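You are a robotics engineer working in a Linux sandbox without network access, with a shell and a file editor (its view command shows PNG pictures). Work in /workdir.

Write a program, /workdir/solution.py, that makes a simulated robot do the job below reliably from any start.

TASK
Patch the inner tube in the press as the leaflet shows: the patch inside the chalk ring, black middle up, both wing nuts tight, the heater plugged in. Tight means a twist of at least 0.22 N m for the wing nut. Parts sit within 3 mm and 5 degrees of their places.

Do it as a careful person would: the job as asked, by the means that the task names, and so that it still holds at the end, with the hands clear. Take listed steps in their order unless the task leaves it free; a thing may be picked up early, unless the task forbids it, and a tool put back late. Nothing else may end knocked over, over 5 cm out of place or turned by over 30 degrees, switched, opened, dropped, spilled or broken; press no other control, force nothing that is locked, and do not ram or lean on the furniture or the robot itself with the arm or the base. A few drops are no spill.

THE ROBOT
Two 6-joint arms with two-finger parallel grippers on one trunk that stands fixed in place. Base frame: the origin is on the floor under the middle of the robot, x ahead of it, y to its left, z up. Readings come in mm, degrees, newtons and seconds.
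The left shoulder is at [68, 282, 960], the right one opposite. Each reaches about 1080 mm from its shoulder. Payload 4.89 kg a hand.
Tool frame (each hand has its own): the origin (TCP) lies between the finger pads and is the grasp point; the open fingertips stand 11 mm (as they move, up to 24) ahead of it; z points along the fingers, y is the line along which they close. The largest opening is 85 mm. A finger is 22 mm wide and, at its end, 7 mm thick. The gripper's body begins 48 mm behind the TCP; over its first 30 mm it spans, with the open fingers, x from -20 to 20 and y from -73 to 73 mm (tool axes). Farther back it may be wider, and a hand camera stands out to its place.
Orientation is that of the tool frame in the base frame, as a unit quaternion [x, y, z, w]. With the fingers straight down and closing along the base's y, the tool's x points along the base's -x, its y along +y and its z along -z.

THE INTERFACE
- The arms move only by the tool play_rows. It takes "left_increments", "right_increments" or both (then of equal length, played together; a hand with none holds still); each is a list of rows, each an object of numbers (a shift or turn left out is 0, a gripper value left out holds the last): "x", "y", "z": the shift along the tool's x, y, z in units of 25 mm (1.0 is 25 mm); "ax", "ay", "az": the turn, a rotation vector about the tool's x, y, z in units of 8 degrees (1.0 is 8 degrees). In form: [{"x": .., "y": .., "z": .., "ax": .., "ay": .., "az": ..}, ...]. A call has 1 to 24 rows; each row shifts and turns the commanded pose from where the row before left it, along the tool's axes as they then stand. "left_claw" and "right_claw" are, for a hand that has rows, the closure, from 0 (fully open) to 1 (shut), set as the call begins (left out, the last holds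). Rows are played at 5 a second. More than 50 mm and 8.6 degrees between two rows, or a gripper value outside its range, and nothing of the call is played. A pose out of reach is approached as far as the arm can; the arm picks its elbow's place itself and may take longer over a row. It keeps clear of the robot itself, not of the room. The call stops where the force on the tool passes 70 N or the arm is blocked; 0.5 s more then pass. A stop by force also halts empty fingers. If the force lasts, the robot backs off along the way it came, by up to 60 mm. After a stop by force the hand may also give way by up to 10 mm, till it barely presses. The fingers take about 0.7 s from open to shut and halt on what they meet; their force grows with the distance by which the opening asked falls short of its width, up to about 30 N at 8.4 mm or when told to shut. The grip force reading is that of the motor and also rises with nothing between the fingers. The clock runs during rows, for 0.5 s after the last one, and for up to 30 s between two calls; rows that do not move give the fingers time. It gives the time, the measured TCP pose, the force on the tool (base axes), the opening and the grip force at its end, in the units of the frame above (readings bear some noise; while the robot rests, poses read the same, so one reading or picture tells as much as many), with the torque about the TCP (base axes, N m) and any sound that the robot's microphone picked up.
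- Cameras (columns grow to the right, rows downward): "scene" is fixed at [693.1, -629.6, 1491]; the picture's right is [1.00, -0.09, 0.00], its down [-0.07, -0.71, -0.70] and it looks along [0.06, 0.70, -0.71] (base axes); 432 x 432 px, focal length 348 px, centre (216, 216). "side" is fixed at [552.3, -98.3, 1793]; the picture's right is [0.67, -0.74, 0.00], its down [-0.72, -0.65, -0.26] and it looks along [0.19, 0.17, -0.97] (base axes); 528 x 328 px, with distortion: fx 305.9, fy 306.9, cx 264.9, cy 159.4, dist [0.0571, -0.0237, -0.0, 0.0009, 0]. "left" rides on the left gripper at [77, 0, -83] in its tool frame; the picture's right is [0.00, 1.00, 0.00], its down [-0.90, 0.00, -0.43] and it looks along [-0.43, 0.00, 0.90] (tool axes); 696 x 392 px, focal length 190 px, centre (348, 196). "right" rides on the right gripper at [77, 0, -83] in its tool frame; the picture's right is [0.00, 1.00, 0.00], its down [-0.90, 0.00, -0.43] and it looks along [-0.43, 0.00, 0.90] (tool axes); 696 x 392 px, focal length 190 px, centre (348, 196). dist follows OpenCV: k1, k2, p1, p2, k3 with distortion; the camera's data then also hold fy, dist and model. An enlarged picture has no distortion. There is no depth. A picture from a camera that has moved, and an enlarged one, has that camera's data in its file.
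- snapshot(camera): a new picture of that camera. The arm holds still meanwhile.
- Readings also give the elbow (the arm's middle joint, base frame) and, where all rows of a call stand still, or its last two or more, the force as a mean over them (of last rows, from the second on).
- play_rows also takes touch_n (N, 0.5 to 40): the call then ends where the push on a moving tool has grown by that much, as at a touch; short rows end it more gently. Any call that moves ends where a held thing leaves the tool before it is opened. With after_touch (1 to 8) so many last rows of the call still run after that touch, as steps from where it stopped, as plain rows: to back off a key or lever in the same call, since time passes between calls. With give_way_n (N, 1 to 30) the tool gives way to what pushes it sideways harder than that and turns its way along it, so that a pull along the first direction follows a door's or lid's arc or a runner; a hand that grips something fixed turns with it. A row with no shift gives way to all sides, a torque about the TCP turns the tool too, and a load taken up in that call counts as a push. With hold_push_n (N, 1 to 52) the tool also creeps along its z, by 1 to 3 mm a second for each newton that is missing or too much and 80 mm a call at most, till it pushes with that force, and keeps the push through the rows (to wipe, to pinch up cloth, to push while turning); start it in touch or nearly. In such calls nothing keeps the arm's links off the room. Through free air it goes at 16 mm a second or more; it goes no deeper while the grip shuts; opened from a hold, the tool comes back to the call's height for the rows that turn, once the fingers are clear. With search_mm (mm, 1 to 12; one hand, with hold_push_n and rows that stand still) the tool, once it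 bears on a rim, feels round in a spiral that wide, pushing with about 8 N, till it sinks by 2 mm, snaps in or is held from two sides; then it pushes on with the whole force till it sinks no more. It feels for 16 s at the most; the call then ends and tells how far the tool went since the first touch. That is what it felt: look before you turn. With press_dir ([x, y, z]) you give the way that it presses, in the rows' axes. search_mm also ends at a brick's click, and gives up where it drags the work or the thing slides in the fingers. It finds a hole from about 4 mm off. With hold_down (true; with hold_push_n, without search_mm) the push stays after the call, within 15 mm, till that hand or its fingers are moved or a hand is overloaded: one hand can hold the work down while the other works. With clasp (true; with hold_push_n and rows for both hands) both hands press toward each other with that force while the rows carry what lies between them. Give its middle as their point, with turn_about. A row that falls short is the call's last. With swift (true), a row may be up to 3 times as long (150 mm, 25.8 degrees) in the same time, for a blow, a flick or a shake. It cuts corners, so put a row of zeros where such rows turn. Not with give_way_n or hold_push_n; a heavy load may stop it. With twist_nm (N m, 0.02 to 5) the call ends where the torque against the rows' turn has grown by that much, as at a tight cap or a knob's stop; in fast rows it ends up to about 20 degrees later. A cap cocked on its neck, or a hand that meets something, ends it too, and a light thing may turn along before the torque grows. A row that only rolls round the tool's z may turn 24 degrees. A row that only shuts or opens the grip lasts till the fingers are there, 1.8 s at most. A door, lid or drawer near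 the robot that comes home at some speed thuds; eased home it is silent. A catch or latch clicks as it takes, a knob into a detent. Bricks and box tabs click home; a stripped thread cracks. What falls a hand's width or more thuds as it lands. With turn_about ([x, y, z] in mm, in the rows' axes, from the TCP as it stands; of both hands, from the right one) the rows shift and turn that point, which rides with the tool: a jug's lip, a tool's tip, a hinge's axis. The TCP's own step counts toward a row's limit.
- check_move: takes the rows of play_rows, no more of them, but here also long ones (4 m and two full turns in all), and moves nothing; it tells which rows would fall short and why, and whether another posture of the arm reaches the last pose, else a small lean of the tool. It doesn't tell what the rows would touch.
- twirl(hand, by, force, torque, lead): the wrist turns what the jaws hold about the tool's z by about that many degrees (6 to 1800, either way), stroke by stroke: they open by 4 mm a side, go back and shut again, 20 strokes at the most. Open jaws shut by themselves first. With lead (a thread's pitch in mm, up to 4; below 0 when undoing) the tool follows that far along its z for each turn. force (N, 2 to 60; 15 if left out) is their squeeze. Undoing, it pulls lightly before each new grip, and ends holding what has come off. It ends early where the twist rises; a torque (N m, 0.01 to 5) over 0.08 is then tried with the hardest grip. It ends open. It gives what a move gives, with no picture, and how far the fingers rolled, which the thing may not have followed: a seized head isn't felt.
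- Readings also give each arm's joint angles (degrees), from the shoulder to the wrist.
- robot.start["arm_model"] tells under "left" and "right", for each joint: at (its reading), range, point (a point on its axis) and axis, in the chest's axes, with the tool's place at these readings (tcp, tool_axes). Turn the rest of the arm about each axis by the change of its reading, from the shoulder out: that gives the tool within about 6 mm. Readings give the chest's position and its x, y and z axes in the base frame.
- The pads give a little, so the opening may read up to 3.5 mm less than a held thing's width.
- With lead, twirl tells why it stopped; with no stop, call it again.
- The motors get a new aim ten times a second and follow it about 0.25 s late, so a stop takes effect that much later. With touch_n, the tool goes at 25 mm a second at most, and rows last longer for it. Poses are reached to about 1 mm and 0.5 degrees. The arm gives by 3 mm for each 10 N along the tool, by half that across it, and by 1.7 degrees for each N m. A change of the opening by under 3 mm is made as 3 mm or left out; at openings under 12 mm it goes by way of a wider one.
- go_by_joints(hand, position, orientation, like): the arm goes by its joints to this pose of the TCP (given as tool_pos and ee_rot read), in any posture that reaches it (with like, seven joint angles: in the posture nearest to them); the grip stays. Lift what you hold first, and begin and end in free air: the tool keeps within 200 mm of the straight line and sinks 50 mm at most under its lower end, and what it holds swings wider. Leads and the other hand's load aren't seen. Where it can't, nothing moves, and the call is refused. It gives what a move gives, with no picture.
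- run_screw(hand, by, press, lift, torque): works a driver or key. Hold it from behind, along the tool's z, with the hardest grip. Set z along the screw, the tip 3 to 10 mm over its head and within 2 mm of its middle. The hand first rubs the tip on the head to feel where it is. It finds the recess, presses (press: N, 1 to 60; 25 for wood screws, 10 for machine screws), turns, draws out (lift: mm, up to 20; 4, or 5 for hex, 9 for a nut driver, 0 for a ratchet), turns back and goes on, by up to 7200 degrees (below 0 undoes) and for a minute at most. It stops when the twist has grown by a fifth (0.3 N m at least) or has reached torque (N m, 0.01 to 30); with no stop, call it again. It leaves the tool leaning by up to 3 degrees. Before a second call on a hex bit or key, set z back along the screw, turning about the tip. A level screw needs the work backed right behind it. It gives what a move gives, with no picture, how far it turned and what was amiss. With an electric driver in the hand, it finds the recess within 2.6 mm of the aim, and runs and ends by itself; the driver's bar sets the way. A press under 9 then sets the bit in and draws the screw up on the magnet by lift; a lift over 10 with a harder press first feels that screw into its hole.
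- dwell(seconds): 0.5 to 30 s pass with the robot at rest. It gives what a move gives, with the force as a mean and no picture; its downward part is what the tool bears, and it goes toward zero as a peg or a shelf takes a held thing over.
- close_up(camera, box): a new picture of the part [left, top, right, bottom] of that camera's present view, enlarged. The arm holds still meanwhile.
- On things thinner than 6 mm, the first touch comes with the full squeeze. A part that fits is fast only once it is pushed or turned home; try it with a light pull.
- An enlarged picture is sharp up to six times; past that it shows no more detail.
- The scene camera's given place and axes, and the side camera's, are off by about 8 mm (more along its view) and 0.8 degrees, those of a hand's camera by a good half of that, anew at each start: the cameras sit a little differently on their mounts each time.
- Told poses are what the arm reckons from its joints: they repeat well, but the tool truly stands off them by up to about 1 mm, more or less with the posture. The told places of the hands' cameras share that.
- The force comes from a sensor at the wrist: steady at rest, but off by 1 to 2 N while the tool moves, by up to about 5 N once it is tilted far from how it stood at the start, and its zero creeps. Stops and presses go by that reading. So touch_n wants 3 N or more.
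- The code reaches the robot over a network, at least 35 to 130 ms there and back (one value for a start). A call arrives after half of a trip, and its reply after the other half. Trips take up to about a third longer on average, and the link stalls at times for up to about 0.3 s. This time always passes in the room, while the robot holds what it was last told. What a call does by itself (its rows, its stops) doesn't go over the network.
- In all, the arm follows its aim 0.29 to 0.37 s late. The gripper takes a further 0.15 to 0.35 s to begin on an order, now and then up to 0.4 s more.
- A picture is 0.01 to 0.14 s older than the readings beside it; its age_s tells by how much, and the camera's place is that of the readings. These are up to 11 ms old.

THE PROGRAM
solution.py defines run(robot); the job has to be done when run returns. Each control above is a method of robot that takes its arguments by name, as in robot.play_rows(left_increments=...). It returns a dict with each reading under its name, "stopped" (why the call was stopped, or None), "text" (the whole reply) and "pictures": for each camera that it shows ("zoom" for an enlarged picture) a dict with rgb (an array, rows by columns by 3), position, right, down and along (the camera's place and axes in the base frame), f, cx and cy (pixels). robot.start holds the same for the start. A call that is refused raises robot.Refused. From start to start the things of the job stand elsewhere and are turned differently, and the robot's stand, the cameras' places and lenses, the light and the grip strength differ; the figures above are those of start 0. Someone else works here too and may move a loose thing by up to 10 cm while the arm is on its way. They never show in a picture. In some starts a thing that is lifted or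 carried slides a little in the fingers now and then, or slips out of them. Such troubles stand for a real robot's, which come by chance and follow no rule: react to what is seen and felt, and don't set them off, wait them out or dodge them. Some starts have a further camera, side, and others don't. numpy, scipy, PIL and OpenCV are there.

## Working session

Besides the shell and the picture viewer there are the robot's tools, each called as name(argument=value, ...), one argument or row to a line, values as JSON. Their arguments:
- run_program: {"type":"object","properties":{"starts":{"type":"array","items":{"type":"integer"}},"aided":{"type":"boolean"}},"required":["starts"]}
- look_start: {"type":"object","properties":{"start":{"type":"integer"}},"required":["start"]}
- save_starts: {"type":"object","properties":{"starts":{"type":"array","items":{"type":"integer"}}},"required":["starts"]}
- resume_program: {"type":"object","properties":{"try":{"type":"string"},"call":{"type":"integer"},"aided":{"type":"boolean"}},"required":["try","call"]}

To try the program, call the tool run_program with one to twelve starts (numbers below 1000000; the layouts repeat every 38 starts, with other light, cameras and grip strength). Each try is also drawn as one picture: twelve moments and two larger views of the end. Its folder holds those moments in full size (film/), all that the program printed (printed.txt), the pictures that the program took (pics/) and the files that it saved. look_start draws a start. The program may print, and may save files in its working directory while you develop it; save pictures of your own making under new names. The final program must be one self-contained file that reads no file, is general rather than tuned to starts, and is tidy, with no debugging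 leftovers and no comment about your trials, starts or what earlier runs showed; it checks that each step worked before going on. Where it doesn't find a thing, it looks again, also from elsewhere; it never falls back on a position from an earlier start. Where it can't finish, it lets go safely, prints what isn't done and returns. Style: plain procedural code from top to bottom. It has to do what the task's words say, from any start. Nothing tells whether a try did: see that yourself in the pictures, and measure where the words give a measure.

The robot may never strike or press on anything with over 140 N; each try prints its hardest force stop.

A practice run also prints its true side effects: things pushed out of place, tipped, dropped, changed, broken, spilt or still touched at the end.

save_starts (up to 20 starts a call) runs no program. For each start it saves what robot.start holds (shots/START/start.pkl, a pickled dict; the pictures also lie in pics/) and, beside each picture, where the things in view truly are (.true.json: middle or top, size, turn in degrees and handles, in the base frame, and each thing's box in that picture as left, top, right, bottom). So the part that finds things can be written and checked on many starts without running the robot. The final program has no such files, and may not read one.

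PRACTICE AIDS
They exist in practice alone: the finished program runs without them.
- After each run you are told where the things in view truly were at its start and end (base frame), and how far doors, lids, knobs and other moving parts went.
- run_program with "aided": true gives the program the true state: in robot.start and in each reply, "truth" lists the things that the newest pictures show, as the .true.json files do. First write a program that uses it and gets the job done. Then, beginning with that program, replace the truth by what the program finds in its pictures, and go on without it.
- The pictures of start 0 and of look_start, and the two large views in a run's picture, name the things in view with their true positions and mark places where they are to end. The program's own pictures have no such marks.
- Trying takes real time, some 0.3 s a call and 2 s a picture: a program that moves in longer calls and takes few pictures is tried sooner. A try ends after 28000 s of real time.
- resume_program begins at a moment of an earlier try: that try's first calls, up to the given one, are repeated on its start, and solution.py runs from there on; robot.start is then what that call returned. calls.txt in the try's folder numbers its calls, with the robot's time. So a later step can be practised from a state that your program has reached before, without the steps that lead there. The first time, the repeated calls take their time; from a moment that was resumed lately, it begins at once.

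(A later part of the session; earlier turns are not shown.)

View /workdir/runs/076_start175/film.png

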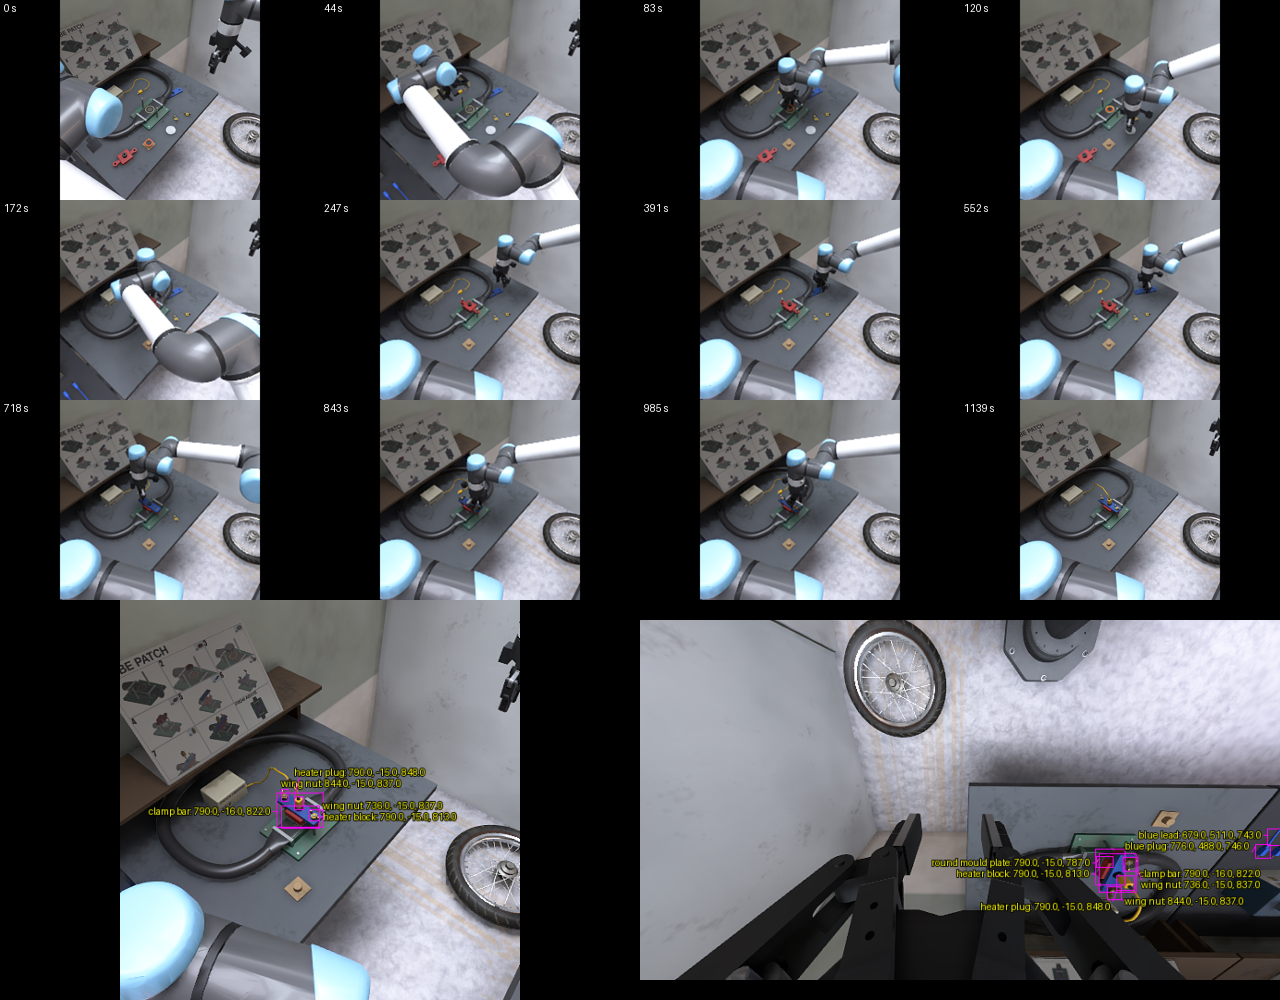

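run_program(
  starts=[184,185,186,187,188,189,190,191,192,193,194,195],
)

```text
start 184: the program ran to its end; ended at 741 s after 424 calls; force stops 0; side effects: none; picture: runs/077_start184/film.png
truly, at the start (base frame, mm): rubber patch middle [643.0, 69.0, 761.0], turned -97.0 degrees; round mould plate middle [643.0, -26.0, 744.0], turned 29.0 degrees; heater block middle [728.0, 244.0, 762.0], turned -104.0 degrees; clamp bar middle [680.0, -386.0, 745.0], turned -88.0 degrees; wing nut middle [665.0, -117.0, 750.0], turned 49.0 degrees; wing nut middle [698.0, -225.0, 750.0], turned -85.0 degrees; heater plug middle [909.0, -139.0, 749.0], turned 88.0 degrees; patch rest middle [643.0, 69.0, 750.0], turned -97.0 degrees; blue plug middle [776.0, 438.0, 746.0], turned -90.0 degrees; blue lead middle [679.0, 461.0, 743.0]; blue plug middle [776.0, 484.0, 746.0], turned -90.0 degrees; orange plug middle [776.0, 536.0, 746.0], turned -90.0 degrees
truly, at the end (base frame, mm): rubber patch middle [790.0, -65.0, 781.0], turned -134.0 degrees; round mould plate middle [791.0, -65.0, 787.0], turned 5.0 degrees; heater block middle [790.0, -66.0, 813.0], turned -90.0 degrees; clamp bar middle [789.0, -65.0, 822.0], turned -90.0 degrees; wing nut middle [844.0, -65.0, 837.0], turned -28.0 degrees; wing nut middle [736.0, -65.0, 837.0], turned 169.0 degrees; heater plug middle [790.0, -66.0, 848.0], turned 0.0 degrees; blue lead middle [679.0, 461.0, 743.0]; orange lead middle [679.0, 559.0, 743.0]; blue plug middle [776.0, 438.0, 746.0], turned -90.0 degrees; blue plug middle [776.0, 484.0, 746.0], turned -90.0 degrees

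start 185: the program ran to its end; ended at 732 s after 434 calls; force stops 0; side effects: none; picture: runs/077_start185/film.png
truly, at the start (base frame, mm): rubber patch middle [680.0, 95.0, 761.0], turned -110.0 degrees; round mould plate middle [666.0, 286.0, 744.0], turned -178.0 degrees; heater block middle [840.0, 343.0, 762.0], turned -1.0 degrees; clamp bar middle [740.0, -321.0, 745.0], turned 160.0 degrees; wing nut middle [685.0, -89.0, 750.0], turned -141.0 degrees; wing nut middle [728.0, -192.0, 750.0], turned 84.0 degrees; heater plug middle [940.0, -154.0, 749.0], turned 87.0 degrees; blue lead middle [729.0, 511.0, 743.0]; blue plug middle [826.0, 488.0, 746.0], turned -90.0 degrees; blue plug middle [826.0, 534.0, 746.0], turned -90.0 degrees; patch rest middle [680.0, 95.0, 750.0], turned -110.0 degrees; orange lead middle [729.0, 609.0, 743.0]; orange plug middle [826.0, 586.0, 746.0], turned -90.0 degrees; orange plug middle [826.0, 632.0, 746.0], turned -90.0 degrees
truly, at the end (base frame, mm): rubber patch middle [840.0, -16.0, 781.0], turned -148.0 degrees; round mould plate middle [841.0, -15.0, 787.0], turned -175.0 degrees; heater block middle [840.0, -15.0, 813.0], turned -90.0 degrees; clamp bar middle [840.0, -14.0, 822.0], turned 90.0 degrees; wing nut middle [894.0, -15.0, 837.0], turned 170.0 degrees; wing nut middle [786.0, -15.0, 837.0], turned -27.0 degrees; heater plug middle [840.0, -15.0, 849.0], turned 0.0 degrees; blue lead middle [729.0, 511.0, 743.0]; orange lead middle [729.0, 609.0, 743.0]

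start 186: the program ran to its end; ended at 681 s after 414 calls; force stops 0; side effects: none; picture: runs/077_start186/film.png
truly, at the start (base frame, mm): rubber patch middle [659.0, 66.0, 761.0], turned -71.0 degrees; round mould plate middle [706.0, 180.0, 744.0], turned 145.0 degrees; heater block middle [650.0, 275.0, 762.0], turned -86.0 degrees; clamp bar middle [573.0, -353.0, 745.0], turned -5.0 degrees; wing nut middle [599.0, -215.0, 750.0], turned -92.0 degrees; wing nut middle [670.0, -213.0, 750.0], turned 157.0 degrees; heater plug middle [869.0, -143.0, 749.0], turned 95.0 degrees; patch rest middle [659.0, 66.0, 750.0], turned -71.0 degrees
truly, at the end (base frame, mm): rubber patch middle [739.0, -66.0, 781.0], turned -107.0 degrees; round mould plate middle [741.0, -66.0, 787.0], turned 150.0 degrees; heater block middle [740.0, -65.0, 813.0], turned -90.0 degrees; clamp bar middle [741.0, -65.0, 822.0], turned 90.0 degrees; wing nut middle [794.0, -65.0, 837.0], turned 155.0 degrees; wing nut middle [686.0, -65.0, 837.0], turned 167.0 degrees; heater plug middle [740.0, -65.0, 848.0], turned 0.0 degrees; blue lead middle [629.0, 461.0, 743.0]; orange lead middle [629.0, 559.0, 743.0]; blue plug middle [726.0, 438.0, 746.0], turned -90.0 degrees; blue plug middle [726.0, 484.0, 746.0], turned -90.0 degrees; orange plug middle [726.0, 536.0, 746.0], turned -90.0 degrees; orange plug middle [726.0, 582.0, 746.0], turned -90.0 degrees

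start 187: the program ran to its end; ended at 744 s after 431 calls; force stops 0; side effects: none; picture: runs/077_start187/film.png
truly, at the start (base frame, mm): rubber patch middle [607.0, 60.0, 761.0], turned -58.0 degrees; round mould plate middle [706.0, 140.0, 744.0], turned -99.0 degrees; heater block middle [608.0, 237.0, 762.0], turned -93.0 degrees; clamp bar middle [753.0, -346.0, 745.0], turned 2.0 degrees; wing nut middle [571.0, -25.0, 750.0], turned 80.0 degrees; wing nut middle [670.0, -357.0, 750.0], turned -155.0 degrees; heater plug middle [866.0, -230.0, 749.0], turned 87.0 degrees; patch rest middle [607.0, 60.0, 750.0], turned -58.0 degrees; blue lead middle [629.0, 411.0, 743.0]; blue plug middle [726.0, 388.0, 746.0], turned -90.0 degrees
truly, at the end (base frame, mm): rubber patch middle [740.0, -115.0, 781.0], turned -99.0 degrees; round mould plate middle [741.0, -114.0, 787.0], turned -115.0 degrees; heater block middle [739.0, -115.0, 813.0], turned -90.0 degrees; clamp bar middle [740.0, -115.0, 822.0], turned 90.0 degrees; wing nut middle [794.0, -115.0, 837.0], turned -22.0 degrees; wing nut middle [686.0, -115.0, 837.0], turned 165.0 degrees; heater plug middle [739.0, -115.0, 848.0], turned 0.0 degrees; blue lead middle [629.0, 411.0, 743.0]; orange lead middle [629.0, 509.0, 743.0]; blue plug middle [726.0, 434.0, 746.0], turned -90.0 degrees; orange plug middle [726.0, 486.0, 746.0], turned -90.0 degrees; blue plug middle [726.0, 388.0, 746.0], turned -90.0 degrees; orange plug middle [726.0, 532.0, 746.0], turned -90.0 degrees; purple plug middle [726.0, 584.0, 746.0], turned -90.0 degrees

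start 188: the program ran to its end; ended at 755 s after 440 calls; force stops 0; side effects: none; picture: runs/077_start188/film.png
truly, at the start (base frame, mm): rubber patch middle [706.0, 171.0, 761.0], turned -88.0 degrees; round mould plate middle [794.0, 164.0, 744.0], turned -20.0 degrees; heater block middle [682.0, 385.0, 762.0], turned 173.0 degrees; clamp bar middle [842.0, -358.0, 745.0], turned -90.0 degrees; wing nut middle [761.0, -159.0, 750.0], turned -71.0 degrees; wing nut middle [686.0, -3.0, 750.0], turned -175.0 degrees; heater plug middle [946.0, -140.0, 749.0], turned 95.0 degrees; patch rest middle [706.0, 171.0, 750.0], turned -88.0 degrees
truly, at the end (base frame, mm): rubber patch middle [840.0, -15.0, 781.0], turned -126.0 degrees; round mould plate middle [841.0, -15.0, 787.0], turned -12.0 degrees; heater block middle [840.0, -15.0, 813.0], turned 89.0 degrees; clamp bar middle [840.0, -15.0, 822.0], turned -90.0 degrees; wing nut middle [894.0, -15.0, 837.0], turned -11.0 degrees; wing nut middle [786.0, -15.0, 837.0], turned 154.0 degrees; heater plug middle [840.0, -15.0, 848.0], turned 0.0 degrees; blue lead middle [729.0, 511.0, 743.0]; orange lead middle [729.0, 609.0, 743.0]

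start 189: the program ran to its end; ended at 768 s after 451 calls; force stops 0; side effects: none; picture: runs/077_start189/film.png
truly, at the start (base frame, mm): rubber patch middle [764.0, 75.0, 761.0], turned -77.0 degrees; round mould plate middle [685.0, -91.0, 744.0], turned -76.0 degrees; heater block middle [700.0, 202.0, 762.0], turned 9.0 degrees; clamp bar middle [770.0, -410.0, 745.0], turned 26.0 degrees; wing nut middle [702.0, -198.0, 750.0], turned 40.0 degrees; wing nut middle [668.0, -256.0, 750.0], turned -104.0 degrees; heater plug middle [954.0, -279.0, 749.0], turned 88.0 degrees; patch rest middle [764.0, 75.0, 750.0], turned -77.0 degrees; blue lead middle [729.0, 361.0, 743.0]
truly, at the end (base frame, mm): rubber patch middle [841.0, -165.0, 781.0], turned -99.0 degrees; round mould plate middle [841.0, -165.0, 787.0], turned -89.0 degrees; heater block middle [841.0, -165.0, 813.0], turned -90.0 degrees; clamp bar middle [840.0, -165.0, 822.0], turned 90.0 degrees; wing nut middle [786.0, -165.0, 837.0], turned -9.0 degrees; wing nut middle [894.0, -165.0, 837.0], turned 153.0 degrees; heater plug middle [841.0, -165.0, 848.0], turned 0.0 degrees; orange lead middle [729.0, 459.0, 743.0]; blue lead middle [729.0, 361.0, 743.0]

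start 190: the program ran to its end; ended at 718 s after 436 calls; force stops 0; side effects: none; picture: runs/077_start190/film.png
truly, at the start (base frame, mm): rubber patch middle [625.0, 129.0, 761.0], turned -68.0 degrees; round mould plate middle [695.0, 226.0, 744.0], turned -110.0 degrees; heater block middle [655.0, 346.0, 762.0], turned -139.0 degrees; clamp bar middle [672.0, -249.0, 745.0], turned 61.0 degrees; wing nut middle [634.0, -76.0, 750.0], turned -149.0 degrees; wing nut middle [637.0, 67.0, 750.0], turned 177.0 degrees; heater plug middle [939.0, -129.0, 749.0], turned 91.0 degrees; patch rest middle [625.0, 129.0, 750.0], turned -68.0 degrees; blue lead middle [679.0, 511.0, 743.0]; blue plug middle [776.0, 488.0, 746.0], turned -90.0 degrees; blue plug middle [776.0, 534.0, 746.0], turned -90.0 degrees; orange plug middle [776.0, 586.0, 746.0], turned -90.0 degrees; orange lead middle [679.0, 609.0, 743.0]
truly, at the end (base frame, mm): rubber patch middle [790.0, -15.0, 781.0], turned -104.0 degrees; round mould plate middle [791.0, -14.0, 787.0], turned -160.0 degrees; heater block middle [790.0, -15.0, 813.0], turned -90.0 degrees; clamp bar middle [790.0, -16.0, 822.0], turned 90.0 degrees; wing nut middle [844.0, -15.0, 837.0], turned 152.0 degrees; wing nut middle [736.0, -15.0, 837.0], turned 169.0 degrees; heater plug middle [789.0, -15.0, 848.0], turned 0.0 degrees; blue lead middle [679.0, 511.0, 743.0]; orange lead middle [679.0, 609.0, 743.0]; blue plug middle [776.0, 488.0, 746.0], turned -90.0 degrees

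start 191: the program ran to its end; ended at 732 s after 442 calls; force stops 0; side effects: none; picture: runs/077_start191/film.png
truly, at the start (base frame, mm): rubber patch middle [604.0, 108.0, 761.0], turned -78.0 degrees; round mould plate middle [761.0, 135.0, 744.0], turned 122.0 degrees; heater block middle [722.0, 274.0, 762.0], turned -88.0 degrees; clamp bar middle [676.0, -339.0, 745.0], turned 102.0 degrees; wing nut middle [602.0, -29.0, 750.0], turned 21.0 degrees; wing nut middle [647.0, -210.0, 750.0], turned -19.0 degrees; heater plug middle [859.0, -194.0, 749.0], turned 95.0 degrees; blue lead middle [629.0, 461.0, 743.0]; blue plug middle [726.0, 438.0, 746.0], turned -90.0 degrees; blue plug middle [726.0, 484.0, 746.0], turned -90.0 degrees; patch rest middle [604.0, 108.0, 750.0], turned -78.0 degrees
truly, at the end (base frame, mm): rubber patch middle [739.0, -65.0, 781.0], turned -114.0 degrees; round mould plate middle [741.0, -65.0, 787.0], turned 148.0 degrees; heater block middle [741.0, -65.0, 813.0], turned -91.0 degrees; clamp bar middle [740.0, -65.0, 822.0], turned 90.0 degrees; wing nut middle [686.0, -65.0, 837.0], turned -10.0 degrees; wing nut middle [794.0, -65.0, 837.0], turned -24.0 degrees; heater plug middle [740.0, -65.0, 848.0], turned 1.0 degrees; blue lead middle [629.0, 461.0, 743.0]; orange lead middle [629.0, 559.0, 743.0]; blue plug middle [726.0, 438.0, 746.0], turned -90.0 degrees; blue plug middle [726.0, 484.0, 746.0], turned -90.0 degrees; orange plug middle [726.0, 536.0, 746.0], turned -90.0 degrees; orange plug middle [726.0, 582.0, 746.0], turned -90.0 degrees

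start 192: the program ran to its end; ended at 755 s after 445 calls; force stops 0; side effects: none; picture: runs/077_start192/film.png
truly, at the start (base frame, mm): rubber patch middle [694.0, 38.0, 761.0], turned -85.0 degrees; round mould plate middle [623.0, 113.0, 744.0], turned -77.0 degrees; heater block middle [754.0, 178.0, 762.0], turned 77.0 degrees; clamp bar middle [699.0, -301.0, 745.0], turned 98.0 degrees; wing nut middle [684.0, -218.0, 750.0], turned -62.0 degrees; wing nut middle [757.0, -408.0, 750.0], turned -103.0 degrees; heater plug middle [946.0, -260.0, 749.0], turned 93.0 degrees; patch rest middle [694.0, 38.0, 750.0], turned -85.0 degrees; blue lead middle [679.0, 361.0, 743.0]; blue plug middle [776.0, 338.0, 746.0], turned -90.0 degrees; orange lead middle [679.0, 459.0, 743.0]; blue plug middle [776.0, 384.0, 746.0], turned -90.0 degrees; orange plug middle [776.0, 436.0, 746.0], turned -90.0 degrees
truly, at the end (base frame, mm): rubber patch middle [789.0, -166.0, 781.0], turned -106.0 degrees; round mould plate middle [790.0, -165.0, 787.0], turned -118.0 degrees; heater block middle [790.0, -165.0, 813.0], turned 90.0 degrees; clamp bar middle [789.0, -164.0, 822.0], turned 90.0 degrees; wing nut middle [844.0, -165.0, 837.0], turned 159.0 degrees; wing nut middle [736.0, -165.0, 837.0], turned 159.0 degrees; heater plug middle [790.0, -165.0, 848.0], turned -1.0 degrees; orange lead middle [679.0, 459.0, 743.0]; blue lead middle [679.0, 361.0, 743.0]; orange plug middle [776.0, 436.0, 746.0], turned -90.0 degrees; orange plug middle [776.0, 482.0, 746.0], turned -90.0 degrees

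start 193: the program ran to its end; ended at 861 s after 477 calls; force stops 0; side effects: none; picture: runs/077_start193/film.png
truly, at the start (base frame, mm): rubber patch middle [722.0, 3.0, 761.0], turned -110.0 degrees; round mould plate middle [855.0, 58.0, 744.0], turned -97.0 degrees; heater block middle [796.0, 197.0, 762.0], turned 88.0 degrees; clamp bar middle [813.0, -342.0, 745.0], turned -108.0 degrees; wing nut middle [685.0, -134.0, 750.0], turned 133.0 degrees; wing nut middle [747.0, -84.0, 750.0], turned 46.0 degrees; heater plug middle [938.0, -246.0, 749.0], turned 84.0 degrees; blue lead middle [729.0, 411.0, 743.0]; patch rest middle [722.0, 3.0, 750.0], turned -110.0 degrees; blue plug middle [826.0, 388.0, 746.0], turned -90.0 degrees; blue plug middle [826.0, 434.0, 746.0], turned -90.0 degrees; orange lead middle [729.0, 509.0, 743.0]; orange plug middle [826.0, 486.0, 746.0], turned -90.0 degrees
truly, at the end (base frame, mm): rubber patch middle [840.0, -115.0, 781.0], turned -132.0 degrees; round mould plate middle [841.0, -115.0, 787.0], turned -66.0 degrees; heater block middle [841.0, -115.0, 813.0], turned 90.0 degrees; clamp bar middle [840.0, -115.0, 822.0], turned -90.0 degrees; wing nut middle [894.0, -115.0, 837.0], turned 157.0 degrees; wing nut middle [786.0, -115.0, 837.0], turned -15.0 degrees; heater plug middle [840.0, -116.0, 848.0], turned 0.0 degrees; blue lead middle [729.0, 411.0, 743.0]; orange lead middle [729.0, 509.0, 743.0]

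start 194: the program ran to its end; ended at 714 s after 412 calls; force stops 0; side effects: none; picture: runs/077_start194/film.png
truly, at the start (base frame, mm): rubber patch middle [540.0, 226.0, 761.0], turned -110.0 degrees; round mould plate middle [695.0, 287.0, 744.0], turned -24.0 degrees; heater block middle [658.0, 412.0, 762.0], turned 66.0 degrees; clamp bar middle [577.0, -214.0, 745.0], turned 62.0 degrees; wing nut middle [562.0, 43.0, 750.0], turned 95.0 degrees; wing nut middle [505.0, 40.0, 750.0], turned 95.0 degrees; heater plug middle [777.0, -107.0, 749.0], turned 85.0 degrees; patch rest middle [540.0, 226.0, 750.0], turned -110.0 degrees; blue lead middle [579.0, 561.0, 743.0]; blue plug middle [676.0, 538.0, 746.0], turned -90.0 degrees; blue plug middle [676.0, 584.0, 746.0], turned -90.0 degrees; orange lead middle [579.0, 659.0, 743.0]; orange plug middle [676.0, 636.0, 746.0], turned -90.0 degrees
truly, at the end (base frame, mm): rubber patch middle [690.0, 34.0, 781.0], turned -147.0 degrees; round mould plate middle [690.0, 34.0, 787.0], turned 10.0 degrees; heater block middle [690.0, 35.0, 813.0], turned 90.0 degrees; clamp bar middle [691.0, 34.0, 822.0], turned 90.0 degrees; wing nut middle [636.0, 35.0, 837.0], turned 171.0 degrees; wing nut middle [744.0, 35.0, 837.0], turned -25.0 degrees; heater plug middle [690.0, 35.0, 848.0], turned 1.0 degrees; blue lead middle [579.0, 561.0, 743.0]; blue plug middle [676.0, 538.0, 746.0], turned -90.0 degrees; patch rest middle [540.0, 226.0, 750.0], turned -110.0 degrees; orange lead middle [579.0, 659.0, 743.0]; blue plug middle [676.0, 584.0, 746.0], turned -90.0 degrees; orange plug middle [676.0, 636.0, 746.0], turned -90.0 degrees

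start 195: the program ran to its end; ended at 693 s after 427 calls; force stops 0; side effects: none; picture: runs/077_start195/film.png
truly, at the start (base frame, mm): rubber patch middle [605.0, -70.0, 761.0], turned -121.0 degrees; round mould plate middle [637.0, -12.0, 744.0], turned -83.0 degrees; heater block middle [673.0, 134.0, 762.0], turned -120.0 degrees; clamp bar middle [643.0, -425.0, 745.0], turned 42.0 degrees; wing nut middle [589.0, -143.0, 750.0], turned 162.0 degrees; wing nut middle [543.0, -236.0, 750.0], turned 112.0 degrees; heater plug middle [891.0, -307.0, 749.0], turned 93.0 degrees; patch rest middle [605.0, -70.0, 750.0], turned -121.0 degrees
truly, at the end (base frame, mm): rubber patch middle [740.0, -164.0, 781.0], turned -144.0 degrees; round mould plate middle [740.0, -165.0, 787.0], turned -108.0 degrees; heater block middle [740.0, -165.0, 813.0], turned -91.0 degrees; clamp bar middle [741.0, -166.0, 822.0], turned 89.0 degrees; wing nut middle [686.0, -165.0, 837.0], turned 168.0 degrees; wing nut middle [794.0, -165.0, 837.0], turned 151.0 degrees; heater plug middle [740.0, -165.0, 848.0], turned 0.0 degrees; orange lead middle [629.0, 459.0, 743.0]; blue lead middle [629.0, 361.0, 743.0]; orange plug middle [726.0, 436.0, 746.0], turned -90.0 degrees; orange plug middle [726.0, 482.0, 746.0], turned -90.0 degrees; blue plug middle [726.0, 384.0, 746.0], turned -90.0 degrees; purple plug middle [726.0, 534.0, 746.0], turned -90.0 degrees; blue plug middle [726.0, 338.0, 746.0], turned -90.0 degrees
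```

```bash
cd /workdir && ls runs/076_start175/pics | head -50 | tr '\n' ' '; echo; grep -c close_up runs/076_start175/calls.txt; ls runs/076_start175/pics | grep -c png; grep -v "play_rows$\|close_up$" runs/076_start17[2-9]/calls.txt | head
```

```text
000_left.json 000_left.png 000_right.json 000_right.png 000_scene.json 000_scene.png 000_side.json 000_side.png 002_zoom.json 002_zoom.png 004_zoom.json 004_zoom.png 008_zoom.json 008_zoom.png 011_zoom.json 011_zoom.png 013_zoom.json 013_zoom.png 016_zoom.json 016_zoom.png 018_zoom.json 018_zoom.png 022_zoom.json 022_zoom.png 025_zoom.json 025_zoom.png 027_zoom.json 027_zoom.png 030_zoom.json 030_zoom.png 032_zoom.json 032_zoom.png 036_zoom.json 036_zoom.png 040_zoom.json 040_zoom.png 044_zoom.json 044_zoom.png 046_zoom.json 046_zoom.png 056_zoom.json 056_zoom.png 067_zoom.json 067_zoom.png 068_zoom.json 068_zoom.png 071_zoom.json 071_zoom.png 080_zoom.json 080_zoom.png 
77
81
```

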